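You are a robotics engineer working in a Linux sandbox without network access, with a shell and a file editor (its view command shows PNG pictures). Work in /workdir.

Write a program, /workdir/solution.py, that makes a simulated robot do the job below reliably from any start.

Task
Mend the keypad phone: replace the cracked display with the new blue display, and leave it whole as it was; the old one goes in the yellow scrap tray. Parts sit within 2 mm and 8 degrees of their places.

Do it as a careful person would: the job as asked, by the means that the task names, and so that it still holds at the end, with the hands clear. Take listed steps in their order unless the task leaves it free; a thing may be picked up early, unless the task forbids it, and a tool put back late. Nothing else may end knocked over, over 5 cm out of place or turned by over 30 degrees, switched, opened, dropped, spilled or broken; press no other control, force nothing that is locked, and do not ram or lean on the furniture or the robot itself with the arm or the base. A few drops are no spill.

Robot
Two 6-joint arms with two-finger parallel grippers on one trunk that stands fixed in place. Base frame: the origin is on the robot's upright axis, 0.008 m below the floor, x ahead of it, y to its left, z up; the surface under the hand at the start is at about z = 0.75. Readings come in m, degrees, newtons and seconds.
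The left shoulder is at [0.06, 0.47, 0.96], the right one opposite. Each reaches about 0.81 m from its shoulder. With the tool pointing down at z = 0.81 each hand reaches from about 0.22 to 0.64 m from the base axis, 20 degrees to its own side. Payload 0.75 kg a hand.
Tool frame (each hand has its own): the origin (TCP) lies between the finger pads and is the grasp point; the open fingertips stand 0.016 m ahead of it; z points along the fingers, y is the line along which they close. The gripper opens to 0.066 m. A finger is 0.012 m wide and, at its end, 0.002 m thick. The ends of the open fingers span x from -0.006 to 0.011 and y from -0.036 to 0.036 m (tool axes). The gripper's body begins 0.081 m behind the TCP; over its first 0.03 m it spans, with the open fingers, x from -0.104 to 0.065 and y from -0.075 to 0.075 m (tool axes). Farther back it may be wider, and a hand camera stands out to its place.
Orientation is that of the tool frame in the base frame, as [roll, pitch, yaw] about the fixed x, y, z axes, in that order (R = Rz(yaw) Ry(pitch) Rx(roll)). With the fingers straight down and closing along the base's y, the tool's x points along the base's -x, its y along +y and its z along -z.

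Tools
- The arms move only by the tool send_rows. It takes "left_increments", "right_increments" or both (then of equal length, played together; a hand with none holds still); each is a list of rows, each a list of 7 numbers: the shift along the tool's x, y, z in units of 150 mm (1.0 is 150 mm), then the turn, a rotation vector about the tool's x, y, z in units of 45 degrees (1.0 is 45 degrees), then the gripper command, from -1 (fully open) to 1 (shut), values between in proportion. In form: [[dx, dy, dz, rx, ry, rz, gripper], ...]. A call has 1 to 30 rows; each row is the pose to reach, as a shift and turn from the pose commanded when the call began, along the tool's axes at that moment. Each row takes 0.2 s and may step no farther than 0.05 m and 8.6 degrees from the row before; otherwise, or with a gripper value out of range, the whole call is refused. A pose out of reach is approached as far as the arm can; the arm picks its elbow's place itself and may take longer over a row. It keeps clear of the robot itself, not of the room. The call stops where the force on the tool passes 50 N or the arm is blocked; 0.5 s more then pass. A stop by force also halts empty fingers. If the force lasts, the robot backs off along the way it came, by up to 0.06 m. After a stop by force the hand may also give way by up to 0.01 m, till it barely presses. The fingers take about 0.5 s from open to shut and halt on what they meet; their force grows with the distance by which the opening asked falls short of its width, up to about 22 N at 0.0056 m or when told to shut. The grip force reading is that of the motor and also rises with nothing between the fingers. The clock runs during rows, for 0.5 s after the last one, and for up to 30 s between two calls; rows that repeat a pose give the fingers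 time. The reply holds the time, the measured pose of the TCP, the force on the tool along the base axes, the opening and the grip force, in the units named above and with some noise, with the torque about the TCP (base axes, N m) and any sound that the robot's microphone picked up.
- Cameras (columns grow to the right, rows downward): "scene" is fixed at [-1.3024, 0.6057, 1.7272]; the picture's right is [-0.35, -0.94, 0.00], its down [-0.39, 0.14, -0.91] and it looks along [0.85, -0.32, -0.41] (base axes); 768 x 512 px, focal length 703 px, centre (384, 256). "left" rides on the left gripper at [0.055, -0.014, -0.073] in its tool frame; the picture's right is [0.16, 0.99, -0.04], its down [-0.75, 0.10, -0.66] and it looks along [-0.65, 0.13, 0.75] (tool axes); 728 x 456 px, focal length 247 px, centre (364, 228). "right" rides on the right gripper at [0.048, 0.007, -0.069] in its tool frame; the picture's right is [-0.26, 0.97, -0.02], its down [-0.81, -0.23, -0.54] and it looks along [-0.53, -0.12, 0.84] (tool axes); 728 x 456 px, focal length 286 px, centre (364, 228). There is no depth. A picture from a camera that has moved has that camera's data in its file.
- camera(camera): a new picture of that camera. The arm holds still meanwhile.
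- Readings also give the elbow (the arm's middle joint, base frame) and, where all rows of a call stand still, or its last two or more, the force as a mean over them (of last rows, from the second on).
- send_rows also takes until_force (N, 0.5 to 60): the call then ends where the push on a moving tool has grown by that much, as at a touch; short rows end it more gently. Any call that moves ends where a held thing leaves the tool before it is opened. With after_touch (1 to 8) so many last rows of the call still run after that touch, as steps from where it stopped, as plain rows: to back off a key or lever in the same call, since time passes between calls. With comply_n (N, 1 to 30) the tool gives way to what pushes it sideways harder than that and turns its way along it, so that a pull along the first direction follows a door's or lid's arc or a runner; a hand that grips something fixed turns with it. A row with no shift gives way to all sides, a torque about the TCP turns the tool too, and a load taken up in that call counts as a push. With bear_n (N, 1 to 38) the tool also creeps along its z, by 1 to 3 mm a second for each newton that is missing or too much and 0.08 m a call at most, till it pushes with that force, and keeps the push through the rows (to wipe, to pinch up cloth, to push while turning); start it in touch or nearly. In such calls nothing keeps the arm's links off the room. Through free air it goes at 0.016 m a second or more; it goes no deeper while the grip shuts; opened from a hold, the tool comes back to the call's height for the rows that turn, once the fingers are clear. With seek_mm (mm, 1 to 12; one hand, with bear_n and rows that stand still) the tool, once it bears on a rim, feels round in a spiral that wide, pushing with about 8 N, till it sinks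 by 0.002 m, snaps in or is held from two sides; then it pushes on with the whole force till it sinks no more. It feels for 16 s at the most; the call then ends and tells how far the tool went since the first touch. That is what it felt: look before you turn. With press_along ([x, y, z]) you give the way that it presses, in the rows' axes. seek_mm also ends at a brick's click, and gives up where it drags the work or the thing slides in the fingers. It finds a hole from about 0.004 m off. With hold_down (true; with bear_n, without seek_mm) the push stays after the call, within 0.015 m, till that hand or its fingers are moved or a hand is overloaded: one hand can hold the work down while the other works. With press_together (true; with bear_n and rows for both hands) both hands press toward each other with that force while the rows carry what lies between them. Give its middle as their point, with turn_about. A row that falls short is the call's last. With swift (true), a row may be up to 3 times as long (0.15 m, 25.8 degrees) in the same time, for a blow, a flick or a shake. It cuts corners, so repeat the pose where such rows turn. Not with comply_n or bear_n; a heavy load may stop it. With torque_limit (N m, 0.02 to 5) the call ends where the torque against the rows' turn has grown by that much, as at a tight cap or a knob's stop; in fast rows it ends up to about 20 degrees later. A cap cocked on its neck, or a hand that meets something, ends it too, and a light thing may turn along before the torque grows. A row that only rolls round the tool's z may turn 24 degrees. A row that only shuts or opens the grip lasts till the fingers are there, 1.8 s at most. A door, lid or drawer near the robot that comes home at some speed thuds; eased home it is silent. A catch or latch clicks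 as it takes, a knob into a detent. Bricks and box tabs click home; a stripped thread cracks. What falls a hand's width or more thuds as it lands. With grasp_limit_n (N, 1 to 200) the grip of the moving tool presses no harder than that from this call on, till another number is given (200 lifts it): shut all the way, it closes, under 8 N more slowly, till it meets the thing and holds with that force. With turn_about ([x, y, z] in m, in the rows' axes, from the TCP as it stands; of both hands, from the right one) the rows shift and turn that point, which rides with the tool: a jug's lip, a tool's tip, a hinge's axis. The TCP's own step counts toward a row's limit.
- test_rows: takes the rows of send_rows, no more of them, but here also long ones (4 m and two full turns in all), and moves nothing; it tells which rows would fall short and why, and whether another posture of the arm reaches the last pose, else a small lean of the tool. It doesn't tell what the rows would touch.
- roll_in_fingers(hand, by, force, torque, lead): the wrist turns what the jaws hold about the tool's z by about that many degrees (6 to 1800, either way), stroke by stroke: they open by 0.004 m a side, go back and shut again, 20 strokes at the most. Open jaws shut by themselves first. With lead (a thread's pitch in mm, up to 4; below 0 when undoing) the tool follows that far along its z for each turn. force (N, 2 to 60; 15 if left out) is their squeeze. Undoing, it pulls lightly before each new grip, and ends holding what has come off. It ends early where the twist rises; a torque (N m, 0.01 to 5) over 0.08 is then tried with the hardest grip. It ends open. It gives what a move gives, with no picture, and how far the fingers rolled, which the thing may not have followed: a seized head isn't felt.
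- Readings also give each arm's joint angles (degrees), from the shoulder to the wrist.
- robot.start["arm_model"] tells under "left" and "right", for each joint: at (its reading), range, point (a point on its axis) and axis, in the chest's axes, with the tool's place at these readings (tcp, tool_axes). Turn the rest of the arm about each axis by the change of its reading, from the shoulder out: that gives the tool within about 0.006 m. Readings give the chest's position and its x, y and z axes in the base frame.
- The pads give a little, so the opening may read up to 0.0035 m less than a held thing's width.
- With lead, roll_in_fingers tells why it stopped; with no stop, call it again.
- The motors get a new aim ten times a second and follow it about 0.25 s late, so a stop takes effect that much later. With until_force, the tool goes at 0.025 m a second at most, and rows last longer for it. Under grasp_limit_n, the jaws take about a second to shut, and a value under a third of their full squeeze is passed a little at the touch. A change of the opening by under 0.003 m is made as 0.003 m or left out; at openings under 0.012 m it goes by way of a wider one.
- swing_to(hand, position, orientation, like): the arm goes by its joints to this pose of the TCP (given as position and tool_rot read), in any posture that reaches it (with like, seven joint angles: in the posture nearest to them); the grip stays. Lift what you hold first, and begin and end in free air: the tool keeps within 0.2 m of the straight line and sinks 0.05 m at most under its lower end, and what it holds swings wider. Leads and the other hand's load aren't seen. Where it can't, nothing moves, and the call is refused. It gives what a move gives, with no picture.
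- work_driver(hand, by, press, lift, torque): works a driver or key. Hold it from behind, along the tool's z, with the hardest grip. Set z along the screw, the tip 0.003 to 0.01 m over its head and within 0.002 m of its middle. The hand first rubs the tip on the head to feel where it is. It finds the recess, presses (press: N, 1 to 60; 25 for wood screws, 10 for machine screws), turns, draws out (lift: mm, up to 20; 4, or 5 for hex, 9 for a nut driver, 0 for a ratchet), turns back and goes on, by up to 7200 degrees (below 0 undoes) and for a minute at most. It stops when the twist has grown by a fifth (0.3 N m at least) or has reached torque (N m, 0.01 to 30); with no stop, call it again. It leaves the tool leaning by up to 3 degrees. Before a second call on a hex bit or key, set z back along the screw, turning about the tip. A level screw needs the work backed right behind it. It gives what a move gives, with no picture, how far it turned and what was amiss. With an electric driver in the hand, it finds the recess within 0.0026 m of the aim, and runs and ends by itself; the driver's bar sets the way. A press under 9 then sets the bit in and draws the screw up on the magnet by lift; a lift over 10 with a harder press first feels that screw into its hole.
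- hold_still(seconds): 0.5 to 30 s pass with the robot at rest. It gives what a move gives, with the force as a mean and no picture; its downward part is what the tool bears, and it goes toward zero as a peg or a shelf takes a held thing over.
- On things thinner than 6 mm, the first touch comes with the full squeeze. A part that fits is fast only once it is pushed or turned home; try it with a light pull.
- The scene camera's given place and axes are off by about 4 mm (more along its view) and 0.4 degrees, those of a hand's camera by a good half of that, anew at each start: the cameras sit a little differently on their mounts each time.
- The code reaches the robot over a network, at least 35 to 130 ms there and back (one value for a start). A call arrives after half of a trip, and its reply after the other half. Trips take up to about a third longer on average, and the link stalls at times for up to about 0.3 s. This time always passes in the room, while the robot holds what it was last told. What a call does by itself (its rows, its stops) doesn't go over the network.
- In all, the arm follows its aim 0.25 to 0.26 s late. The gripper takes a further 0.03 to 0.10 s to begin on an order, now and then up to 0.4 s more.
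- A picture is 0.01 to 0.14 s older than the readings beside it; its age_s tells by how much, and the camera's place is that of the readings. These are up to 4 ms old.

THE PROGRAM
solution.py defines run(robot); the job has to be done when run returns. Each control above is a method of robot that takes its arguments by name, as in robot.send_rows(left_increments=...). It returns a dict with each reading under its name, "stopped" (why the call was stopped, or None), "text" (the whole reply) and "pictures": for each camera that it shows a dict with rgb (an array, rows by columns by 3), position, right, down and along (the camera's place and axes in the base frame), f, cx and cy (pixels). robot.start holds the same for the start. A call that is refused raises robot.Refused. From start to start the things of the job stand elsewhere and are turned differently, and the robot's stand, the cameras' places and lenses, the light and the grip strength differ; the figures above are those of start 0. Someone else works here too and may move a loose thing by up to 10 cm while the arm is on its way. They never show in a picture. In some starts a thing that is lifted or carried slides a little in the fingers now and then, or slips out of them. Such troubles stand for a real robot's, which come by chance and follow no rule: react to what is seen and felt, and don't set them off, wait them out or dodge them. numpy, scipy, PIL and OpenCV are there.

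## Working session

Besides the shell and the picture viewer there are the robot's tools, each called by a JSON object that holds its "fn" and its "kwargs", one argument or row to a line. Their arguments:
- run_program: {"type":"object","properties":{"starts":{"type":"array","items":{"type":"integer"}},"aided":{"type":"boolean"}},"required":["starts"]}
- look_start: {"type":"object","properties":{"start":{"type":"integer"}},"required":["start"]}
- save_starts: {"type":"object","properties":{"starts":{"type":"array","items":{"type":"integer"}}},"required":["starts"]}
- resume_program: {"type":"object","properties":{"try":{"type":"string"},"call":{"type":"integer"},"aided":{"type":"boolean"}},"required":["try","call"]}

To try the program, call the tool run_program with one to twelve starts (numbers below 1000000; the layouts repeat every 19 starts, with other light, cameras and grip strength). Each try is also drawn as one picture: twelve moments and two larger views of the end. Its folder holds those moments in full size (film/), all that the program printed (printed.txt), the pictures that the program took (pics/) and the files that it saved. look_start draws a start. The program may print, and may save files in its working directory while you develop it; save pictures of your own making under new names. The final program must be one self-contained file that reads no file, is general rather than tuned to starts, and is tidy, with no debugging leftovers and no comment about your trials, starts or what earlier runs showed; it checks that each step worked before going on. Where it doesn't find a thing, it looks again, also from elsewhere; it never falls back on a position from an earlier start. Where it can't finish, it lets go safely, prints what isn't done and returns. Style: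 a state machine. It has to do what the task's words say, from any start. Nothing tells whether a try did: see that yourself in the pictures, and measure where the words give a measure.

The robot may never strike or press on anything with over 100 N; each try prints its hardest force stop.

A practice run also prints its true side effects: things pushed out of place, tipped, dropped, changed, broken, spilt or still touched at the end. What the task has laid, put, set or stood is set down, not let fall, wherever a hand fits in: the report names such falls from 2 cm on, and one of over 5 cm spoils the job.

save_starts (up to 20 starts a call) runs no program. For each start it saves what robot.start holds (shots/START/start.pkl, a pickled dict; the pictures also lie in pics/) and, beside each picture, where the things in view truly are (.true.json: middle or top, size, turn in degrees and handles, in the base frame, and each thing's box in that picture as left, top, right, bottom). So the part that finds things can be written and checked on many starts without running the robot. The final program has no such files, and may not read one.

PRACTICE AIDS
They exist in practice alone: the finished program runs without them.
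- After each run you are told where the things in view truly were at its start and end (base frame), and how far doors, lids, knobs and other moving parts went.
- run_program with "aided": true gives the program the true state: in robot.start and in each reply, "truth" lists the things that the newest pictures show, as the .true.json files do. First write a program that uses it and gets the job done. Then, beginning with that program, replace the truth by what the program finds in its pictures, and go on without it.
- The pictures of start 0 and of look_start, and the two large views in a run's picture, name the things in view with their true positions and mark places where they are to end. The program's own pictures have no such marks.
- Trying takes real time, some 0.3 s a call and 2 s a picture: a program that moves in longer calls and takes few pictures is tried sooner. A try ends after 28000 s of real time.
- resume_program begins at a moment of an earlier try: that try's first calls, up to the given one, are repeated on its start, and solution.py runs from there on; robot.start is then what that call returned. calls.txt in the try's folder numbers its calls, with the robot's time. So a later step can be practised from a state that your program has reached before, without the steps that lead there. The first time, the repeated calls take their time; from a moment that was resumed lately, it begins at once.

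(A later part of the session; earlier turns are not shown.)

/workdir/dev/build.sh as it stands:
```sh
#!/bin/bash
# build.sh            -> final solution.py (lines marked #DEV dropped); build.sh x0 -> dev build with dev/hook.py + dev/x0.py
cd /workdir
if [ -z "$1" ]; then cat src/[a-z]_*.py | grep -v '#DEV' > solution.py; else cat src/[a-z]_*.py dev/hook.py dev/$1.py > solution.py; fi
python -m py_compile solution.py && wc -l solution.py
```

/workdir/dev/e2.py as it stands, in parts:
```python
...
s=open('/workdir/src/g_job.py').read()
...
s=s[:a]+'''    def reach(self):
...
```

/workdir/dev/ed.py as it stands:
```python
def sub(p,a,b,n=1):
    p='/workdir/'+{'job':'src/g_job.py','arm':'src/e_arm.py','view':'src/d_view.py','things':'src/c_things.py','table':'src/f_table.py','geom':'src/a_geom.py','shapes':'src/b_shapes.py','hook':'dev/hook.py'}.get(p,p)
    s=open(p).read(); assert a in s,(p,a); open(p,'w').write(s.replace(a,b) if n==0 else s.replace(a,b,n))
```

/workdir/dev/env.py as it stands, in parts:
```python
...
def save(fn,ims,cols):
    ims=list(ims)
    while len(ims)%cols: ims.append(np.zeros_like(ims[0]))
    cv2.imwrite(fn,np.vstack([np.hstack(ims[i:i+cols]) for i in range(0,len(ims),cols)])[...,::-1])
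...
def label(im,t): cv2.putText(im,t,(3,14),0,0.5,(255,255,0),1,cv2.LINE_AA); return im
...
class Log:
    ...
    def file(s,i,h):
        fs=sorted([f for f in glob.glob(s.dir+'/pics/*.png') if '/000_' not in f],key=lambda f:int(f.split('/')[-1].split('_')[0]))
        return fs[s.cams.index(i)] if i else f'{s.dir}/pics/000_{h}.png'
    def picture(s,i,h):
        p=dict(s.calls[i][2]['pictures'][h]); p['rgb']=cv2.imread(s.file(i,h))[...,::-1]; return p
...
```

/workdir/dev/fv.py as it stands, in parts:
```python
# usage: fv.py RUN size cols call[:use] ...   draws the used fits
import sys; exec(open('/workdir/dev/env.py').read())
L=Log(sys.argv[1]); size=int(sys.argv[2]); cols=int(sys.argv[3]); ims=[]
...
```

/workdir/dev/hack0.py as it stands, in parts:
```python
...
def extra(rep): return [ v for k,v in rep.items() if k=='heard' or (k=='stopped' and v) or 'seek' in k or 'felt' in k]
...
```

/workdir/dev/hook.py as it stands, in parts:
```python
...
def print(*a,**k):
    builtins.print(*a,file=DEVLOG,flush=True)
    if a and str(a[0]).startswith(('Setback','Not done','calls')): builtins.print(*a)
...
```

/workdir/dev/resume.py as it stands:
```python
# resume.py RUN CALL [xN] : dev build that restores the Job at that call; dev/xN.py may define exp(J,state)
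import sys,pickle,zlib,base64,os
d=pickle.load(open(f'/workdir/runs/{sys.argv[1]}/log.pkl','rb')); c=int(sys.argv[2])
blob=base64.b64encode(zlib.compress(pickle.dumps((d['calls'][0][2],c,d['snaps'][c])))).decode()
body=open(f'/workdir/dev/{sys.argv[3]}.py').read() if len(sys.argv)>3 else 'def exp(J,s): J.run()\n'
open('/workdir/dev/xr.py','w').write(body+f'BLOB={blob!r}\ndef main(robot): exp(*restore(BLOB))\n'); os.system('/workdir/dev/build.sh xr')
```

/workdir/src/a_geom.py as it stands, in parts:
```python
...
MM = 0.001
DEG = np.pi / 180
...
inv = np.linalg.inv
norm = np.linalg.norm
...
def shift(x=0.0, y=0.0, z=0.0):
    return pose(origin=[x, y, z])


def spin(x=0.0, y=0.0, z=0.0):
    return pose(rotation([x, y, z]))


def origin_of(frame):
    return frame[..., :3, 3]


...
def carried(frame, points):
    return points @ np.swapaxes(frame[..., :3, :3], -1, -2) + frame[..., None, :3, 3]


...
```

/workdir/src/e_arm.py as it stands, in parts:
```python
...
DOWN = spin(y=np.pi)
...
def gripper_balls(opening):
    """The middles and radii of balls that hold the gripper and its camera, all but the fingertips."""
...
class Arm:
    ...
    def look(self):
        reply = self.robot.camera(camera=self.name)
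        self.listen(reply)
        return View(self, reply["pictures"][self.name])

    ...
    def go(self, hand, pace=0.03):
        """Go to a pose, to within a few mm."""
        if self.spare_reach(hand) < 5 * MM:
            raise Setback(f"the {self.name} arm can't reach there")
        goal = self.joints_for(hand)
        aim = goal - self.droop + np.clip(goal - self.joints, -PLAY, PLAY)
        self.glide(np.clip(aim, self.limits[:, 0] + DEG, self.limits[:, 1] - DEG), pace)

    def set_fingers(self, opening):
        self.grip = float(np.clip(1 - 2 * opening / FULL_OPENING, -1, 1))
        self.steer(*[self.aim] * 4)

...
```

```bash
cd /workdir; grep -v ' take ' runs/035_start101/dev.txt | sed -n 8,50p | cut -c1-150; echo; awk '/REACH display/,0' runs/035_start106/dev.txt | grep -v ' take ' | head -70 | cut -c1-130
```

```text
      glass 0.02 1.09 match 0.97 new display
      glass 0.05 1.13 match 0.95 new display
      glass 0.06 1.15 match 0.98 new display
      glass 0.06 1.20 match 0.98 new display
#52 PLAN front cover
    left cost 12.1 yaw 0 lean 0 State.PARK
#54 REACH front cover
        . 59 settle 11.8 [3.0 1.5 13.2 | 1.2 -0.0 -0.0] [ 0.  -0.8  0.7]
        . 60 settle 11.8 [0.6 1.1 12.0 | 1.0 0.1 -0.2] [0.6 0.  2.1]
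        . 61 settle 11.8 [-0.5 0.2 11.0 | 1.0 0.1 -0.4] [ 0.4 -0.6  1.2]
    #62 body [0.8 0.4 0.1 | -0.0 0.1 0.1] view 0.60 match 0.89
    was [-0.3 -0.1 0.2 | 0.0 -0.1 0.1]
        . 64 creep 0.0 9.2 [-1.2 1.6 8.0 | 1.1 0.4 -0.2] [-0.4  1.   2.1]
        . 65 creep 0.0 6.0 [-0.5 0.8 6.0 | 0.8 0.1 -0.2] [ 0.1 -0.5  1.1]
        . 66 creep 0.0 4.0 [0.7 0.1 4.5 | 0.3 0.2 -0.4] [0.2 0.2 1.1]
        . 67 creep 0.0 2.5 [0.6 0.3 2.6 | 0.3 0.1 -0.4] [ 1.2 -1.1  2.5]
        . 68 creep 0.0 1.3 [0.0 1.0 0.8 | 0.3 0.1 -0.4] [ 0.8 -0.6  1.8]
        . 69 creep 0.0 0.4 [-0.3 1.0 -0.3 | 0.2 0.0 -0.1] [-0.7  0.1  2.3]
#69 BRACE front cover
    brace (40, -50, 30) 2.392455531615968 [  72.44   59.38   80.77 -100.63   25.57   93.73] False
        . 76 creep 0.0 20.1 [1.2 -0.3 22.9 | 0.2 -0.1 0.2] [-0.4 -2.9  1.5]
        . 77 creep 0.6 20.9 [1.2 -0.3 22.8 | 0.1 -0.1 0.2] [-0.8 -2.2  2.3]
        . 78 creep 1.5 20.8 [1.5 -0.6 22.8 | 0.2 -0.1 0.1] [-0.6 -1.9  1.8]
        . 79 creep 2.9 20.8 [1.0 -2.7 19.4 | -0.3 0.1 -0.0] [-1.5 -3.   0.9]
        . 80 creep 2.3 17.4 [1.0 -2.6 16.8 | -0.5 0.1 -0.0] [-1.1 -2.8  3. ]
        . 81 creep 1.8 14.8 [0.8 -3.5 14.0 | -0.7 0.2 -0.1] [-1.5 -3.6  3.2]
        . 82 creep 1.5 12.0 [1.1 -2.8 11.8 | -0.5 0.0 0.0] [-1.1 -3.3  2.8]
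        . 83 creep 1.2 9.8 [1.4 -2.5 10.0 | -0.5 -0.1 0.0] [-0.4 -3.4  2.9]
        . 84 creep 0.9 8.0 [1.2 -2.4 9.1 | -0.5 -0.1 0.0] [-1.4 -4.   2.3]
        . 85 creep 0.7 7.1 [1.5 -1.6 8.7 | -0.5 -0.1 0.0] [-1.8 -3.2  1.9]
        . 86 creep 0.6 6.7 [1.5 -1.6 8.7 | -0.5 -0.1 0.0] [-0.7 -3.1  2.8]
        . 87 creep 1.5 6.7 [1.1 -1.5 8.0 | -0.3 -0.1 0.0] [-0.7 -2.2  2.3]
        . 88 creep 1.2 6.0 [1.1 -1.6 6.7 | -0.4 0.0 0.1] [-0.5 -3.   1.9]
        . 89 creep 1.0 4.7 [1.1 -1.8 6.4 | -0.4 0.0 0.0] [-2.  -2.7  3.8]
        . 90 creep 0.8 4.4 [1.1 -1.8 6.4 | -0.4 0.0 0.0] [-0.9 -2.5  1.8]
        . 91 creep 1.7 4.4 [1.2 -2.0 5.7 | -0.2 -0.1 0.0] [-1.3 -2.2  2.7]
        . 92 creep 1.4 3.7 [1.4 -1.5 5.7 | -0.3 -0.1 0.1] [-0.2 -4.8  2.8]
        . 93 creep 2.7 3.7 [1.6 -0.9 5.7 | -0.1 -0.2 0.1] [ 0.1 -1.9  2.1]
        . 94 creep 4.6 3.7 [1.9 -0.6 5.4 | -0.4 -0.4 0.3] [-1.7 -3.4  6.1]
        . 95 creep 3.7 3.4 [2.4 -0.7 5.5 | -0.0 -0.2 -0.2] [ 0.2 -1.6  3. ]
        . 96 creep 6.2 3.5 [2.3 -0.4 5.4 | -0.1 -0.2 0.0] [ 0.3 -1.2  3.9]
        . 97 creep 9.3 3.4 [2.2 -0.2 5.2 | 0.1 -0.3 -0.0] [-0.2 -0.4  9.7]
        . 98 creep 12.4 3.2 [2.1 -0.3 5.0 | 0.0 -0.2 -0.1] [-0.4 -0.4 11.9]

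#205 REACH display clamp
        . 211 settle 10.1 [-1.2 -0.4 8.6 | -0.8 0.0 0.1] [-0.9 -1.   1.3]
        . 212 settle 10.1 [-0.2 0.5 7.9 | -0.7 0.1 0.0] [1.2 1.3 1.3]
        . 213 settle 10.1 [-1.2 -0.4 8.4 | -0.9 0.2 -0.2] [-2.1 -1.5  2.3]
        . 214 settle 10.1 [-0.5 0.4 10.9 | -0.4 0.0 0.1] [ 0.1 -0.2  1.2]
    #215 body [0.1 0.4 0.4 | 0.5 -0.3 0.1] view 0.41 match 0.98
    was [-0.0 -0.0 -0.3 | -0.5 0.3 0.0]
        . 217 creep 0.0 7.5 [-0.4 -0.1 8.9 | -0.3 -0.1 0.1] [ 0.  -0.5  1.6]
        . 218 creep 0.0 6.9 [-0.6 -0.3 8.0 | -0.3 0.0 0.1] [-1.3 -0.4  1.5]
        . 219 creep 0.0 6.0 [-2.2 -1.4 3.8 | -0.6 0.3 0.1] [-4.9 -4.3  2.5]
        . 220 creep 0.0 1.9 [-1.6 -0.9 1.5 | -0.4 0.1 0.1] [-2.8 -1.8  2.1]
        . 221 creep 0.0 0.8 [-1.5 -0.7 -0.1 | -0.4 0.1 0.2] [-1.7 -1.8  1.6]
#221 BRACE display clamp
    brace (-70, -50, -20) 0.3209383677778288 [  49.79   67.92   57.64   74.38   13.82 -102.72] False
      #228 heard pop, pop stopped None [[-2.1, 3.3, 3.0]]
      #229 heard snap stopped None [[-6.9, 11.3, 6.4]]
        . 229 creep 0.0 19.8 [14.4 9.8 21.7 | -0.0 0.5 2.1] [-5.7 10.8  6.4]
        . 230 creep 0.6 19.7 [14.5 9.2 21.9 | -0.4 0.6 2.2] [-5.   9.3  4.8]
        . 231 creep 1.5 19.9 [14.7 10.4 20.9 | 0.2 0.1 2.0] [-3.5  7.3  4.9]
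        . 232 creep 1.2 18.9 [14.7 10.5 20.8 | 0.3 0.1 1.9] [-4.1  7.4  4.7]
        . 233 creep 2.4 18.8 [15.0 9.8 21.0 | -0.0 0.1 2.0] [-3.7  7.6  4.2]
        . 234 creep 4.2 19.0 [13.7 10.3 17.5 | 0.2 0.1 1.7] [-2.4  5.5  4.7]
        . 235 creep 3.4 15.5 [13.8 10.4 17.2 | 0.3 -0.0 1.7] [-5.9  8.4  9.3]
        . 236 creep 2.7 15.2 [14.0 9.6 17.5 | -0.1 -0.1 1.6] [-5.1  9.6 10.9]
        . 237 creep 4.6 15.5 [14.5 9.5 17.1 | 0.0 -0.3 1.5] [-5.8 11.5 11.3]
        . 238 creep 3.7 15.1 [15.4 10.0 17.0 | 0.3 -0.5 1.5] [-9.6 13.2 11.8]
        . 239 creep 6.2 15.0 [15.7 9.9 16.7 | 0.4 -0.7 1.3] [-7.  11.2 13.4]
        . 240 creep 4.9 14.7 [15.9 10.2 16.2 | 0.6 -1.0 1.1] [-6.5 12.5 15. ]
        . 241 creep 3.9 14.2 [15.7 9.3 17.2 | -0.0 -0.5 1.5] [-5.8  9.3  7.8]
        . 242 creep 6.5 15.2 [15.9 9.7 16.7 | 0.2 -0.8 1.4] [-5.6 10.1 11.4]
        . 243 creep 5.2 14.7 [15.8 10.1 16.3 | 0.4 -0.9 1.1] [-4.6  8.8 10.9]
        . 244 creep 4.2 14.3 [15.9 9.7 16.7 | 0.1 -0.9 1.4] [-3.1  6.4  8. ]
        . 245 creep 6.9 14.7 [16.1 9.9 16.3 | 0.3 -1.1 1.3] [-5.  10.  10.7]
        . 246 creep 5.5 14.3 [16.3 11.0 15.4 | 0.9 -1.4 1.0] [-8.2 12.3 13.5]
        . 247 creep 4.4 13.4 [15.9 9.4 16.7 | 0.0 -0.7 1.5] [-7.3 11.4  9.8]
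        . 248 creep 7.2 14.7 [16.0 9.4 16.6 | 0.1 -0.9 1.3] [-5.  10.3 11.2]
        . 249 creep 10.3 14.6 [16.3 10.7 15.3 | 0.8 -1.3 0.9] [-6.7 11.5 17.9]
        . 250 creep 8.2 13.3 [16.5 10.9 15.2 | 0.9 -1.4 0.9] [-8.4 12.2 17.5]
        . 251 creep 11.3 13.2 [16.5 10.6 15.1 | 0.6 -1.6 0.7] [-7.  12.5 20.3]
    helper [16.5 10.6 15.1 | 0.6 -1.6 0.7] [-7.  12.5 20.3]
Setback: the left hand didn't come down on the phone
#251 RECOVER display clamp
      #259 heard snap stopped None [[2.6, 1.1, 3.5]]
#259 PLAN display clamp
    right cost 14.0 yaw 0 lean 8 State.PARK
#259 REACH display clamp
        . 265 settle 10.1 [0.6 0.2 10.2 | -0.4 0.1 0.0] [-1.3 -1.4  1.1]
    #266 body [0.0 -0.1 0.2 | 0.2 0.0 0.1] view 0.40 match 0.99
    was [-0.9 -1.0 0.5 | -0.2 -0.0 -0.1]
        . 268 creep 0.0 5.9 [-0.7 -1.1 3.4 | -0.6 0.4 0.1] [1.2 1.2 0.3]
        . 269 creep 0.0 1.7 [-0.4 -0.5 1.2 | -0.3 0.1 0.2] [-1.9 -1.3  1.6]
        . 270 creep 0.0 0.6 [-0.9 -1.1 -0.6 | -0.4 0.2 0.2] [-3.6 -2.7  1.9]
#270 BRACE display clamp
    brace (-70, -50, -20) 1.0455708351730513 [  49.79   67.92   57.64   74.38   13.82 -102.72] False
        . 278 creep 0.0 18.4 [10.9 9.3 19.4 | -0.2 0.8 2.2] [-10.3  15.4   8.5]
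        . 279 creep 0.0 17.4 [10.8 8.9 19.6 | -0.4 0.9 2.3] [-7.4 13.6  8. ]
        . 280 creep 0.6 17.6 [11.0 9.0 19.4 | -0.4 0.8 2.3] [-8.7 12.7  7.1]
        . 281 creep 0.5 17.4 [11.1 9.0 19.4 | -0.4 0.8 2.3] [-9.2 12.4  6.7]
        . 282 creep 1.3 17.4 [12.1 9.8 17.9 | 0.3 0.8 2.2] [-7.  12.8  7.9]
        . 283 creep 1.1 15.9 [12.3 9.6 18.0 | 0.3 0.7 2.3] [-7.5 11.2  9. ]
        . 284 creep 2.2 16.0 [12.3 9.2 18.2 | -0.1 0.6 2.2] [-8.3 12.7  9.7]
        . 285 creep 3.9 16.2 [12.6 9.9 17.6 | 0.3 0.1 1.8] [-7.2 12.9 12. ]
        . 286 creep 3.1 15.6 [12.8 9.8 17.4 | 0.3 0.1 1.6] [-8.  13.6  8.7]
        . 287 creep 5.3 15.4 [13.3 9.0 17.6 | -0.2 -0.2 1.7] [-7.5 13.8  9.8]
        . 288 creep 8.4 15.6 [13.8 9.6 16.8 | 0.3 -0.5 1.5] [-7.6 12.6 14.7]
        . 289 creep 6.7 14.8 [13.8 10.7 16.2 | 0.8 -0.6 1.4] [-11.   16.   15.9]
        . 290 creep 5.3 14.2 [14.1 10.3 16.5 | 0.7 -0.7 1.5] [-9.1 14.2 13.2]
        . 291 creep 8.4 14.5 [14.1 9.1 16.7 | 0.0 -0.8 1.3] [-10.6  14.4  15.7]
        . 292 creep 11.5 14.7 [14.4 9.8 16.0 | 0.3 -1.2 1.0] [-9.9 14.2 18.6]
        . 293 creep 9.2 14.0 [14.7 10.7 15.2 | 0.8 -1.5 0.7] [-8.7 14.  18.9]
```

```bash
cd /workdir && grep -v ' take ' runs/035_start101/dev.txt | sed -n 51,68p | cut -c1-150; grep -h -A0 'brace\|helper' runs/035_start1*/dev.txt | cut -c1-120 | head -60; cd dev; python - <<'E'
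from env import *
for r in ('035_start101','035_start108'):
  L=Log(r); n=0
  for i,c in enumerate(L.calls):
    if 'out of reach' in c[2].get('text','') and n<2:
        n+=1; h=[k for k in c[1]][0][:-11]; print(r,i,len(c[1][h+'_increments']),c[2]['text'][:420]); print([cc[2].get(h+'_joint angles') for cc in L.calls[i-2:i+2]])
E
```

```text
        . 99 creep 15.5 3.0 [1.7 0.1 4.8 | -0.2 -0.5 0.1] [-1.4 -0.7 15.6]
Setback: the right arm was stopped: out of reach
#100 RECOVER front cover
        . 102 creep 0.0 2.0 [-0.0 -1.4 0.2 | -0.1 0.6 -0.4] [1.6 4.1 7.8]
        . 103 creep 0.6 2.1 [-0.2 -1.7 0.2 | -0.2 0.8 -0.6] [1.4 3.3 7.6]
        . 104 creep 1.5 2.1 [-0.3 -1.8 0.1 | -0.2 0.8 -0.5] [1.1 1.5 8.2]
        . 105 creep 2.9 2.1 [-0.5 -2.3 0.4 | -0.2 0.7 -0.2] [1.5 1.9 4.6]
        . 106 creep 2.3 2.2 [-0.6 -2.3 0.4 | -0.2 0.6 -0.1] [1.7 3.1 6.3]
        . 107 creep 4.0 2.2 [-0.6 -2.5 0.4 | -0.1 0.8 -0.1] [1.5 3.1 5.9]
        . 108 creep 6.6 2.2 [-1.0 -2.3 0.6 | -0.1 0.8 -0.2] [1.  2.6 2.5]
        . 109 creep 9.7 2.3 [-1.4 -2.5 0.6 | -0.3 0.8 -0.1] [1.3 2.2 1. ]
#117 PLAN front cover
    left cost 12.1 yaw 0 lean 0 State.PARK
#117 REACH front cover
        . 123 settle 11.8 [0.3 0.7 11.5 | 0.9 0.2 -0.3] [ 0.9 -0.5  0.6]
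    #124 body [0.7 0.6 0.1 | -0.0 0.0 0.1] view 0.60 match 0.89
    was [-0.3 -0.0 0.4 | 0.0 -0.0 0.0]
        . 126 creep 0.0 9.8 [-1.4 1.8 8.9 | 1.2 0.4 -0.5] [-0.2  0.9  2.3]
    brace (40, -50, 30) 2.392455531615968 [  72.44   59.38   80.77 -100.63   25.57   93.73] False
--
    brace (40, -50, 20) 2.392455531615968 [  72.38   59.33   80.82 -100.72   25.52  103.78] False
--
    brace (40, -50, 30) 2.392455531615968 [  72.44   59.38   80.77 -100.63   25.57   93.73] False
--
    brace (40, -50, 20) 2.392455531615968 [  72.38   59.33   80.82 -100.72   25.52  103.78] False
--
    brace (40, -50, 20) 2.392455531615968 [  72.38   59.33   80.82 -100.72   25.52  103.78] False
--
    brace (40, -50, 20) 2.392455531615968 [  72.38   59.33   80.82 -100.72   25.52  103.78] False
--
    brace (40, -50, 30) 2.392455531615968 [  72.44   59.38   80.77 -100.63   25.57   93.73] False
--
    brace (40, -50, 30) 2.392455531615968 [  72.44   59.38   80.77 -100.63   25.57   93.73] False
    helper [8.0 -28.4 -7.9 | -3.4 1.6 -1.8] [ -2.9 -14.4   7.5]
--
    brace (40, -50, 20) 2.392455531615968 [  72.38   59.33   80.82 -100.72   25.52  103.78] False
--
    brace (-30, -55, -30) 3.0971784827813833 [ 64.87  61.68  70.02 -96.22  26.4   86.75] False
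--
    helper [1.2 -1.5 5.8 | 0.1 -0.5 -0.3] [ 1.9 -1.1 20.1]
--
    brace (-20, -50, -20) 3.6582400003517046 [ 66.51  65.6   59.37 -70.61  35.2   78.37] False
--
    helper [1.6 -1.9 3.8 | -0.1 -0.3 -0.3] [ 0.6  0.  20.4]
--
    brace (30, -50, 10) 2.5125024769339297 [  65.89   50.9    89.85 -100.3    27.2   115.5 ] False
--
    helper [2.7 0.4 3.8 | 0.3 -0.4 -0.3] [ 0.5  0.6 26.3]
--
    brace (30, -50, 20) 4.766625528771072 [  65.95   52.13   89.32 -101.57   27.37  106.98] False
--
    helper [1.9 1.6 3.1 | 0.3 -0.4 -0.0] [ 1.   0.3 20.2]
--
    brace (-40, -55, -30) 1.017835801735055 [ 59.16  67.4   60.66 -92.58  16.25  78.42] False
--
    helper [0.5 -1.5 5.5 | -0.2 -0.3 -0.1] [-1.9  2.1 21. ]
--
    brace (-70, -50, -20) 0.3209383677778288 [  49.79   67.92   57.64   74.38   13.82 -102.72] False
--
    helper [16.5 10.6 15.1 | 0.6 -1.6 0.7] [-7.  12.5 20.3]
--
    brace (-70, -50, -20) 1.0455708351730513 [  49.79   67.92   57.64   74.38   13.82 -102.72] False
--
    helper [15.1 10.5 15.2 | 0.7 -1.7 0.7] [-10.9  14.6  22.7]
--
    brace (-70, -50, -20) 2.270001709915412 [  49.79   67.92   57.64   74.38   13.82 -102.72] False
--
    helper [15.7 10.4 15.6 | 0.8 -1.7 0.8] [-9.5 13.6 20.6]
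--
    brace (-70, -50, -20) 1.7354330418763857 [  49.79   67.92   57.64   74.38   13.82 -102.72] False
--
    helper [16.4 11.6 15.1 | 1.1 -1.9 0.6] [-12.7  15.6  23.2]
--
    brace (40, -50, 20) 6.783448270508043 [  68.24   55.12   90.58 -112.37   25.67  117.18] False
--
    helper [3.2 1.5 4.6 | 0.4 -0.6 -0.2] [-1.  -2.  20.2]
--
    brace (40, -50, 30) 11.965762682714667 [  68.3    56.49   89.84 -113.49   25.99  108.48] False
035_start101 100 1 time_s: 140.4
left_position: [0.3752, 0.0995, 0.6958]
left_tool_rot: [178.6, -0.1, 179.7]
left_contact_force: [-1.6, 0.5, 2.4]
left_torque: [0.03, 0.05, -0.03]
left_grip_width: 0.052
left_finger_force: 0.0
left_joint angles: [49.9, 51.4, 0.0, 81.8, -1.1, 48.0, 50.3]
left_elbow: [0.2349, 0.2619, 1.101]
right_position: [0.3259, 0.0848, 0.708]
right_tool_rot: [-147.7, 41.1, -97.4]
right_contact_force: [-0.9, -0.6, 15.9]
[[72.3, 58.8, 0.0, 81.0, -99.9, 25.7, 92.9], [72.3, 58.8, 0.0, 80.9, -100.3, 25.7, 92.7], [72.3, 58.8, 0.0, 80.9, -100.3, 25.7, 92.8], [72.3, 58.8, 0.0, 80.9, -100.2, 25.7, 92.7]]
035_start101 220 1 time_s: 296.1
left_position: [0.375, 0.0994, 0.6962]
left_tool_rot: [178.4, 0.0, 179.6]
left_contact_force: [1.2, -0.6, 1.3]
left_torque: [0.08, 0.08, 0.01]
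left_grip_width: 0.052
left_finger_force: 0.0
left_joint angles: [50.0, 51.4, 0.0, 81.7, -1.3, 48.2, 50.4]
left_elbow: [0.2341, 0.2619, 1.101]
right_position: [0.3246, 0.0855, 0.708]
right_tool_rot: [-148.1, 41.5, -97.4]
right_contact_force: [-1.4, -1.5, 15.6]
ri
[[72.4, 58.7, 0.0, 81.2, -101.3, 25.4, 94.2], [72.4, 58.7, 0.0, 81.2, -101.4, 25.4, 94.0], [72.4, 58.7, 0.0, 81.2, -101.5, 25.4, 94.3], [72.4, 58.7, 0.0, 81.2, -101.4, 25.4, 94.3]]
035_start108 71 6 time_s: 114.5
left_position: [0.4467, -0.0881, 0.7987]
left_tool_rot: [173.4, 49.1, 139.6]
left_contact_force: [-3.2, 6.3, 2.5]
left_torque: [-0.06, -0.03, -0.06]
left_grip_width: 0.0083
left_finger_force: 0.0
left_joint angles: [61.7, 56.3, 0.0, 63.3, -57.6, 26.7, 69.4]
left_elbow: [0.1939, 0.2211, 1.077]
left hand out of reach, approached as far as the arm can: row 5 (row 5: the arm would meet the other arm; short 
[[57.5, 44.3, 0.0, 86.9, -82.7, 19.5, 94.2], [60.0, 51.3, 0.0, 73.2, -65.6, 23.2, 77.4], [61.7, 56.3, 0.0, 63.3, -57.6, 26.7, 69.4], [60.1, 51.3, 0.0, 73.5, -66.7, 22.8, 78.4]]
035_start108 97 6 time_s: 155.7
left_position: [0.445, -0.09, 0.799]
left_tool_rot: [173.0, 48.8, 138.8]
left_contact_force: [-3.1, 5.1, 1.3]
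left_torque: [-0.02, -0.02, -0.08]
left_grip_width: 0.0083
left_finger_force: 0.0
left_joint angles: [61.9, 56.4, 0.0, 62.9, -56.6, 26.9, 68.0]
left_elbow: [0.193, 0.2209, 1.0761]
left hand out of reach, approached as far as the arm can: row 5 (row 5: the arm would meet the other arm; short by 0
[[57.7, 44.4, 0.0, 87.1, -83.1, 19.7, 94.3], [60.3, 50.8, 0.0, 73.9, -66.4, 23.2, 77.8], [61.9, 56.4, 0.0, 62.9, -56.6, 26.9, 68.0], [60.0, 51.5, 0.0, 73.5, -67.9, 22.6, 79.6]]
```

```bash
cd /workdir/dev; python - <<'E'
from env import *
for r in ('035_start101','035_start108'):
  L=Log(r); n=0
  for i,c in enumerate(L.calls):
    if 'out of reach' in c[2].get('text',''):
        print(r,i,[l for l in c[2]['text'].split('\n') if 'out of reach' in l][0][60:260])
E
grep -h 'brace\|helper' ../runs/035_start10[89]/dev.txt ../runs/035_start110/dev.txt| cut -c1-120; grep -B12 -A3 -m1 'limit at 52' ../runs/035_start101/dev.txt | cut -c1-120; ls ../runs/035_start106/film
```

```text
035_start101 100 ow 1 (row 1: the arm would meet the robot's body; short by 0.005 m and 0.0 degrees)
035_start101 220 ow 1 (row 1: the arm would meet the robot's body; short by 0.005 m and 0.0 degrees)
035_start101 341 ow 1 (row 1: the arm would meet the robot's body; short by 0.006 m and 1.0 degrees)
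035_start101 461 ow 1 (row 1: the arm would meet the robot's body; short by 0.005 m and 0.0 degrees)
035_start101 556 ow 1 (row 1: the arm would meet the robot's body; short by 0.01 m and 0.0 degrees)
035_start108 71 w 5 (row 5: the arm would meet the other arm; short by 0.01 m and 0.0 degrees)
035_start108 97 w 5 (row 5: the arm would meet the other arm; short by 0.009 m and 0.0 degrees)
035_start108 142 w 6 (row 6: the arm would meet the other arm; short by 0.003 m and 0.0 degrees)
    brace (-30, -50, -10) 3.036271592392718 [ 62.14  60.64  58.65 -56.92  26.91  68.78] False
    brace (-30, -50, -10) 3.050101613421535 [ 62.14  60.64  58.65 -56.92  26.91  68.78] False
    brace (-20, -50, 0) 4.006791878922742 [ 64.37  64.78  49.91 -53.7   38.47  81.78] False
    brace (-30, -50, -10) 3.6344318281761114 [ 62.14  60.64  58.65 -56.92  26.91  68.78] False
    helper [1.0 -1.4 4.9 | -0.2 -0.6 -0.4] [ 0.5  0.5 21.4]
    brace (-30, -50, -20) 7.5202532741352535 [ 62.19  61.87  58.08 -58.04  26.64  60.07] False
    helper [3.2 -3.7 3.8 | -0.7 -0.7 -0.1] [ 1.3 -3.6 21. ]
    brace (-30, -50, -20) 5.245127769436232 [ 62.14  58.71  62.78 -60.66  25.9   63.  ] False
    helper [6.9 -1.9 5.2 | -0.7 -1.0 0.3] [ 1.5  0.5 22.3]
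    brace (-40, -50, -20) 7.219554451786937 [ 73.9   55.26  75.95 -83.78  26.49  86.7 ] False
    helper [0.8 -1.7 4.4 | -0.5 -0.0 -0.1] [-1.4  2.  22.1]
    brace (-40, -45, -30) 12.565796897234415 [ 73.18  56.42  72.27 -66.91  26.3   59.89] False
    helper [1.0 -1.3 3.5 | -0.3 -0.4 -0.3] [ 1.1 -2.6 20. ]
    brace (-20, -50, 20) 9.144144571513927 [ 69.26  65.38  45.84 -55.02  46.18 100.07] False
    helper [2.0 -1.0 4.6 | 0.3 -0.8 -0.4] [-0.1  1.1 21.4]
    brace (-30, -45, -30) 16.572854038621408 [ 66.58  62.77  50.26 -45.19  37.52  34.89] False
    helper [1.0 -1.6 3.1 | -0.3 -0.5 -0.2] [-0.9  1.  20.6]
#117 REACH front cover
    #121 take [-0.5 -0.2 1.0 | -0.4 0.1 -0.2] view 0.75 match 0.84
        . 123 settle 11.8 [0.3 0.7 11.5 | 0.9 0.2 -0.3] [ 0.9 -0.5  0.6]
    #124 take [0.3 0.4 -0.8 | 0.2 -0.2 0.1] view 0.75 match 0.84
    #124 body [0.7 0.6 0.1 | -0.0 0.0 0.1] view 0.60 match 0.89
    was [-0.3 -0.0 0.4 | 0.0 -0.0 0.0]
        . 126 creep 0.0 9.8 [-1.4 1.8 8.9 | 1.2 0.4 -0.5] [-0.2  0.9  2.3]
        . 127 creep 0.0 6.9 [-1.2 1.9 6.0 | 1.1 0.3 -0.2] [-0.2  0.2  1.9]
        . 128 creep 0.0 4.0 [-0.4 1.5 2.6 | 0.3 0.0 -0.2] [ 0.8 -0.8  0.9]
        . 129 creep 0.0 1.3 [-0.6 2.1 0.4 | 0.3 0.1 -0.2] [-0.7  1.   2.2]
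#129 BRACE front cover
    brace (40, -50, 20) 2.392455531615968 [  72.38   59.33   80.82 -100.72   25.52  103.78] False
      #135 heard None stopped stopped in row 5 (right hand): the force on the tool passed its limit at 52 N (the reading
Setback: the right arm was stopped: stopped in row 5 (right hand): the force on the tool passed its limit at 52 N (the r
#135 RECOVER front cover
        . 137 creep 0.0 2.2 [-1.1 0.4 0.4 | 0.1 0.5 0.6] [ 2.   2.7 -4.8]
00_0s.png
01_41s.png
02_68s.png
03_122s.png
04_151s.png
05_214s.png
06_269s.png
07_370s.png
08_459s.png
09_634s.png
10_741s.png
11_837s.png
```

```bash
cd /workdir/dev; grep -n '^\(228\|229\|251\|278\|300\|330\|350\|380\)\b' ../runs/035_start106/calls.txt | cut -c1-80; grep '^#.*\(BRACE\|RECOVER\)' ../runs/035_start106/dev.txt | head -12 | tr '\n' ';'; python - <<'E'
from env import *
L=Log('035_start106')
for i in (221,226,227,228,229,240,251):
    c=L.calls[i][2]; print(i,c['time_s'],'L',c['left_position'],c['left_joint angles'],c['left_contact_force'],c['left_torque'],'\n    R',c['right_position'],c['right_contact_force'],c['right_torque'])
E
```

```text
228:228 333.8 s send_rows
229:229 334.7 s send_rows
251:251 353.7 s send_rows
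278:278 401.8 s send_rows
300:300 423.6 s send_rows
330:330 475.0 s camera
350:350 503.6 s send_rows
380:380 544.3 s send_rows
#73 BRACE front cover;#221 BRACE display clamp;#251 RECOVER display clamp;#270 BRACE display clamp;#298 RECOVER display clamp;#337 BRACE display clamp;#364 RECOVER display clamp;#385 BRACE display clamp;#413 RECOVER display clamp;#465 RECOVER display clamp;#484 RECOVER display clamp;#517 RECOVER display clamp;221 317.8 L [0.2892, 0.3472, 0.9317] [25.0, -15.2, 0.0, 131.9, 4.9, 59.8, 25.5] [2.0, -0.2, -0.5] [-0.03, -0.11, -0.01] 
    R [0.5272, -0.1039, 0.718] [-1.7, -1.8, 1.6] [-0.08, 0.08, -0.03]
226 330.1 L [0.4726, -0.0026, 0.7445] [43.5, 53.6, 0.0, 83.7, 109.8, 18.1, -144.1] [-2.0, 2.2, 2.2] [0.05, 0.0, -0.04] 
    R [0.527, -0.1043, 0.7172] [-2.8, -2.4, 1.4] [-0.05, 0.03, -0.03]
227 331.9 L [0.473, -0.0484, 0.7427] [47.0, 58.8, 0.0, 72.5, 94.4, 14.9, -125.6] [-2.1, 3.3, 3.0] [-0.06, 0.04, -0.06] 
    R [0.527, -0.1043, 0.7172] [-3.0, -2.2, 2.6] [-0.06, 0.0, 0.01]
228 333.8 L [0.4867, -0.0804, 0.742] [48.5, 64.7, 0.0, 59.6, 68.9, 14.1, -96.2] [-6.9, 11.3, 6.4] [-0.61, -0.4, 0.42] 
    R [0.5324, -0.1092, 0.7167] [2.1, -1.6, -1.2] [0.74, 0.49, 0.04]
229 334.7 L [0.487, -0.0804, 0.7418] [48.5, 64.8, 0.0, 59.5, 68.9, 14.1, -96.2] [-5.7, 10.8, 6.4] [-0.56, -0.39, 0.43] 
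    R [0.5332, -0.1091, 0.7164] [3.6, 1.2, -0.5] [0.65, 0.49, -0.04]
240 344.1 L [0.4883, -0.08, 0.7363] [48.4, 65.6, 0.0, 58.9, 69.1, 13.7, -98.4] [-6.5, 12.5, 15.0] [-0.18, -0.81, 0.61] 
    R [0.5334, -0.1095, 0.716] [4.0, 1.3, -2.1] [0.42, 0.32, -0.11]
251 353.7 L [0.4889, -0.0794, 0.735] [48.4, 65.7, 0.0, 59.0, 70.8, 13.6, -100.9] [-7.0, 12.5, 20.3] [-0.02, -1.02, 0.75] 
    R [0.5334, -0.1096, 0.7159] [2.5, 1.2, -2.7] [0.26, 0.22, -0.08]
```

```bash
cd /workdir && cat > dev/x8.py <<'E'
def exp(J,s):
    m,h=J.main,J.helper
    P=origin_of(J.phone)+[-0.03,0.06,0.06]
    m.set_fingers(0.05); m.go(shift(*P)@DOWN)
    h.go(shift(*(P+[-0.05,-0.17,0.17]))@spin(z=60*DEG)@spin(y=-50*DEG)@DOWN)
    REC.extra['hands']=[]
    for yaw in (-120,-75,-30,15,60):
        m.go(shift(*P)@spin(z=yaw*DEG)@DOWN); v=h.look(); REC.extra['hands'].append((len(REC.calls)-1,m.hand,v.eye,m.opening))
    r=REC.test_rows(right_increments=[[0,0,0.2,0,0,0,-1],[0,0,0.6,0,0,0,-1],[0,0,1.2,0,0,0,-1]]); builtins.print({k:v for k,v in r.items() if k!='pictures'})
    r=REC.test_rows(right_increments=[[0,0,-0.2,0,0,0,-1]]); builtins.print({k:v for k,v in r.items() if k!='pictures'})
E
grep -m3 '^#' runs/035_start104/dev.txt; grep -m1 PLAN runs/035_start104/dev.txt
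```

```text
#0 FIND_PHONE front cover
#1 CALIBRATE front cover
#37 SURVEY front cover
#51 PLAN front cover
```

```bash
cd /workdir && python dev/resume.py 035_start104 51 x8
```

```text
1478 solution.py
```

{"fn": "resume_program", "kwargs": {
  "try": "035_start104",
  "call": 51,
  "aided": true
}}

```text
start 104: the program ran to its end; ended at 92 s after 15 calls; force stops 0; side effects: none; picture: runs/036_start104/film.png
truly, at the start (base frame, m): new blue display middle [0.415, -0.138, 0.719], turned 141.0 degrees; white keypad middle [0.399, 0.03, 0.725], turned -86.0 degrees; keypad phone body middle [0.427, 0.032, 0.717], turned -86.0 degrees; steel display clamp middle [0.45, 0.034, 0.724], turned -86.0 degrees; red front cover middle [0.427, 0.032, 0.726], turned -86.0 degrees; cracked display middle [0.448, 0.034, 0.723], turned -86.0 degrees; scrap top [0.456, 0.226, 0.707], turned -66.0 degrees; spare part board middle [0.415, -0.141, 0.71], turned -43.0 degrees; yellow scrap tray middle [0.456, 0.226, 0.714], turned -66.0 degrees; yellow screen adapter middle [0.349, 0.433, 0.72], turned -101.0 degrees; leaflet middle [0.683, 0.138, 0.832], turned -88.0 degrees; blue processor board middle [0.427, 0.417, 0.718], turned -101.0 degrees; brass thumb nut middle [0.275, 0.448, 0.718], turned -101.0 degrees
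truly, at the end (base frame, m): new blue display middle [0.415, -0.138, 0.719], turned 141.0 degrees; white keypad middle [0.399, 0.03, 0.725], turned -86.0 degrees; keypad phone body middle [0.427, 0.032, 0.717], turned -86.0 degrees; steel display clamp middle [0.45, 0.034, 0.724], turned -86.0 degrees; red front cover middle [0.427, 0.032, 0.726], turned -86.0 degrees; cracked display middle [0.448, 0.034, 0.723], turned -86.0 degrees; scrap top [0.456, 0.226, 0.707], turned -66.0 degrees; yellow scrap tray middle [0.456, 0.226, 0.714], turned -66.0 degrees; spare part board middle [0.415, -0.141, 0.71], turned -43.0 degrees; leaflet middle [0.683, 0.138, 0.832], turned -88.0 degrees; blue processor board middle [0.427, 0.417, 0.718], turned -101.0 degrees; yellow screen adapter middle [0.349, 0.433, 0.72], turned -101.0 degrees; brass thumb nut middle [0.275, 0.448, 0.718], turned -101.0 degrees; fixture parts board middle [0.356, 0.469, 0.71], turned -101.0 degrees; green radio board middle [0.441, 0.487, 0.718], turned -101.0 degrees; red power adapter middle [0.363, 0.503, 0.72], turned -101.0 degrees
'yaw': -101.0, 'tilt': 0, 'foot_top_z': [0.709, 0.731]}]}
{'stopped': None, 'text': 'every row is in reach', 'every row is in reach': '', 'truth': [{'name': 'new blue display', 'centre': [0.415, -0.138, 0.719], 'size': [0.035, 0.042, 0.005], 'yaw': 141.0, 'tilt': 0, 'foot_top_z': [0.717, 0.722]}, {'name': 'white keypad', 'centre': [0.399, 0.03, 0.725], 'size': [0.038, 0.049, 0.009], 'yaw': -86.0, 'tilt': 0, 'foot_top_z': [0.72, 0.729]}, {'name': 'keypad phone body', 'centre': [0.427, 0.032, 0.717], 'size': [0.048, 0.115, 0.009], 'yaw': -86.0, 'tilt': 0, 'foot_top_z': [0.713, 0.721]}, {'name': 'steel display clamp', 'centre': [0.45, 0.034, 0.724], 'size': [0.04, 0.059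, 0.005], 'yaw': -86.0, 'tilt': 0, 'foot_top_z': [0.722, 0.727]}, {'name': 'red front cover', 'centre': [0.427, 0.032, 0.726], 'size': [0.048, 0.115, 0.008], 'yaw': -86.0, 'tilt': 0, 'foot_top_z': [0.722, 0.73]}, {'name': 'cracked display', 'centre': [0.448, 0.034, 0.723], 'size': [0.035, 0.042, 0.005], 'yaw': -86.0, 'tilt': 0, 'foot_top_z': [0.72, 0.725]}, {'name': 'scrap', 'top': [0.456, 0.226, 0.707], 'size': [0.104, 0.079], 'yaw': -66.0}, {'name': 'yellow scrap tray', 'centre': [0.456, 0.226, 0.714], 'size': [0.11, 0.085, 0.021], 'yaw': -66.0, 'tilt': 0, 'foot_top_z': [0.703, 0.724]}, {'name': 'spare part board', 'centre': [0.415, -0.141, 0.71], 'size': [0.081, 0.087, 0.013], 'yaw': -43.0, 'tilt': 0, 'foot_top_z': [0.703, 0.717]}, {'name': 'leaflet', 'centre': [0.683, 0.138, 0.832], 'size': [0.422, 0.179, 0.257], 'yaw': -88.0, 'tilt': 0, 'foot_top_z': [0.703, 0.96]}, {'name': 'blue processor board', 'centre': [0.427, 0.417, 0.718], 'size': [0.046, 0.034, 0.004], 'yaw': -101.0, 'tilt': 0, 'foot_top_z': [0.716, 0.721]}, {'name': 'yellow screen adapter', 'centre': [0.349, 0.433, 0.72], 'size': [0.036, 0.014, 0.022], 'yaw': -101.0, 'tilt': 0, 'foot_top_z': [0.709, 0.731]}, {'name': 'brass thumb nut', 'centre': [0.275, 0.448, 0.718], 'size': [0.026, 0.026, 0.018], 'yaw': -101.0, 'tilt': 0, 'foot_top_z': [0.709, 0.727]}, {'name': 'fixture parts board', 'centre': [0.356, 0.469, 0.71], 'size': [0.144, 0.233, 0.013], 'yaw': -101.0, 'tilt': 0, 'foot_top_z': [0.703, 0.716]}, {'name': 'green radio board', 'centre': [0.441, 0.487, 0.718], 'size': [0.046, 0.034, 0.004], 'yaw': -101.0, 'tilt': 0, 'foot_top_z': [0.716, 0.721]}, {'name': 'red power adapter', 'centre': [0.363, 0.503, 0.72], 'size': [0.022, 0.016, 0.022], 'yaw': -101.0, 'tilt': 0, 'foot_top_z': [0.709, 0.731]}]}
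calls 67 pictures 5 real s 13
```

```bash
cd /workdir/dev; cat > t42.py <<'E'
from env import *
L=Log('036_start104'); ims=[]
print([c[2]['text'] for c in L.calls if c[0]=='test_rows'])
for c,hand,eye,op in L.d['hands']:
    p=L.picture(c,'right'); f=p['f']; C=np.array([p['cx'],p['cy']])-.5
    # virtual camera looking at the gripper, upright
    tgt=carried(hand,np.array([[0,0,-0.11]]))[0]; z=tgt-origin_of(eye); z/=norm(z); x=np.cross(z,[0,0,1]); x/=norm(x); y=np.cross(z,x); Rv=np.c_[x,y,z]
    F=330; N=480; K=np.array([[f,0,C[0]],[0,f,C[1]],[0,0,1]]); Kv=np.array([[F,0,N/2],[0,F,N/2],[0,0,1]])
    H=K@eye[:3,:3].T@Rv@inv(Kv); im=cv2.warpPerspective((255*(p['rgb']/255)**0.5).astype(np.uint8),H,(N,N),flags=cv2.WARP_INVERSE_MAP|cv2.INTER_CUBIC)
    B,R=gripper_balls(op); Q=(carried(hand,B)-origin_of(eye))@Rv
    for q,r in zip(Q,R):
        n=q/norm(q); a=np.cross(n,[0,1,0]); a/=norm(a); b=np.cross(n,a); t=np.linspace(0,2*np.pi,40)[:,None]; k=r/norm(q)
        ring=n*np.sqrt(1-k*k)+k*(np.cos(t)*a+np.sin(t)*b); cv2.polylines(im,[np.int32(N/2+F*ring[:,:2]/ring[:,2:])],True,(0,255,255),1)
    ims.append(label(im,str(c)+' eye '+str(np.round(carried(inv(hand),origin_of(eye)[None])[0]/MM))))
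save('/workdir/tmp/m0.png',ims,3)
E
python t42.py
```

```text
['every row is in reach', 'every row is in reach']
```

View /workdir/tmp/m0.png

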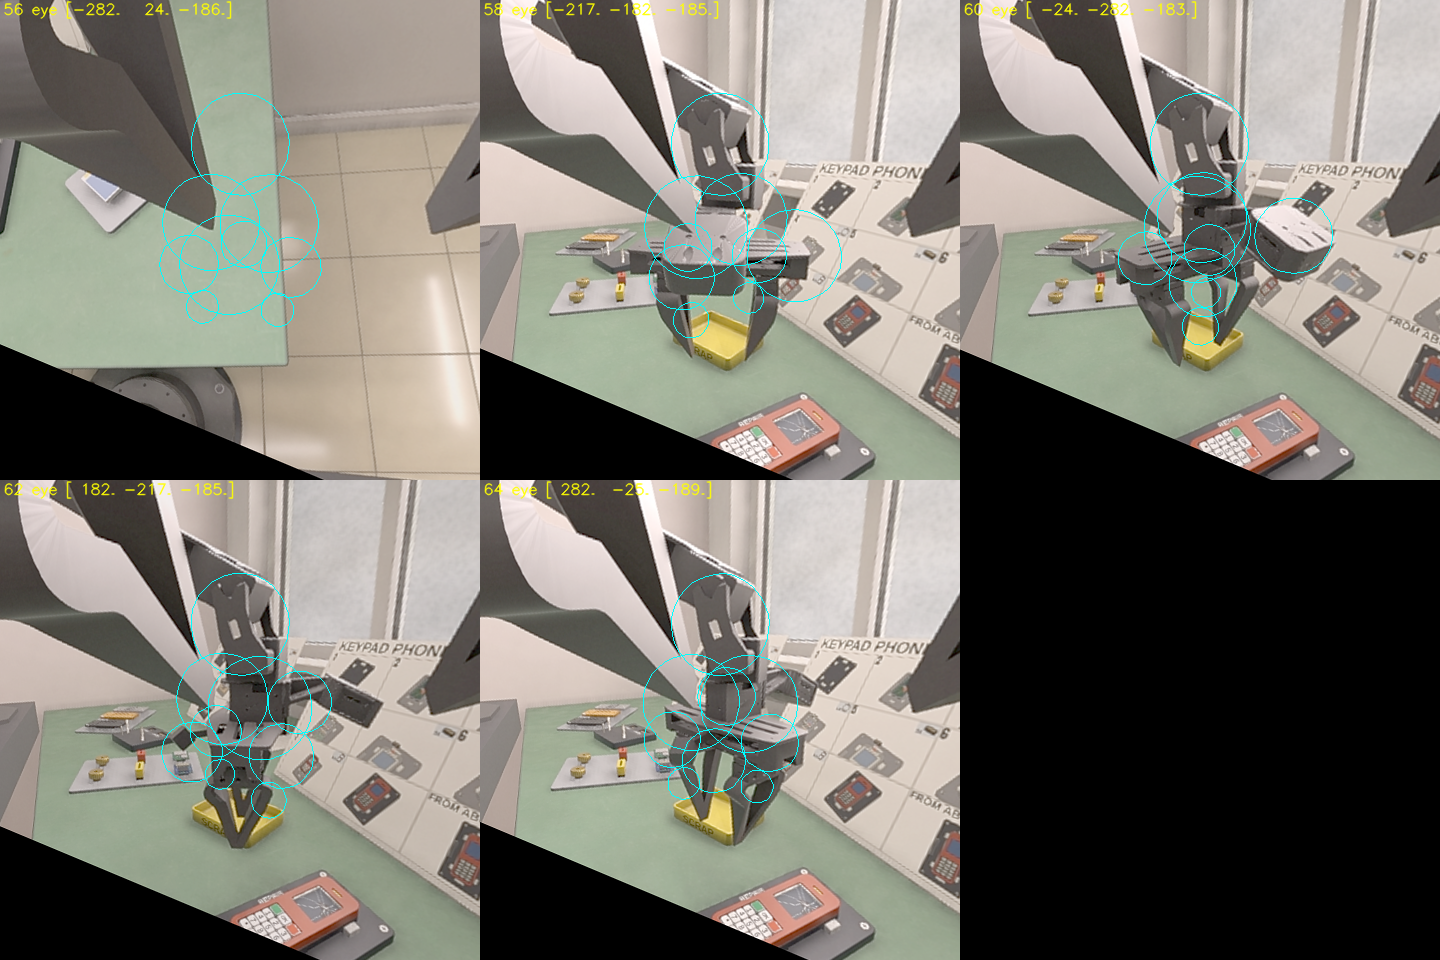

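```bash
cd /workdir/dev && python - <<'E'
from ed import sub
sub('dev/env.py',"return fs[s.cams.index(i)] if i","return fs[s.cams.index(i)-len(s.cams)] if i")
sub('dev/t42.py',"F=330; N=480","F=520; N=480")
E
ls ../runs/036_start104/pics/*.png; python t42.py
```

```text
../runs/036_start104/pics/063_right.png
../runs/036_start104/pics/070_right.png
../runs/036_start104/pics/072_right.png
../runs/036_start104/pics/074_right.png
../runs/036_start104/pics/077_right.png
../runs/036_start104/pics/079_right.png
['every row is in reach', 'every row is in reach']
```

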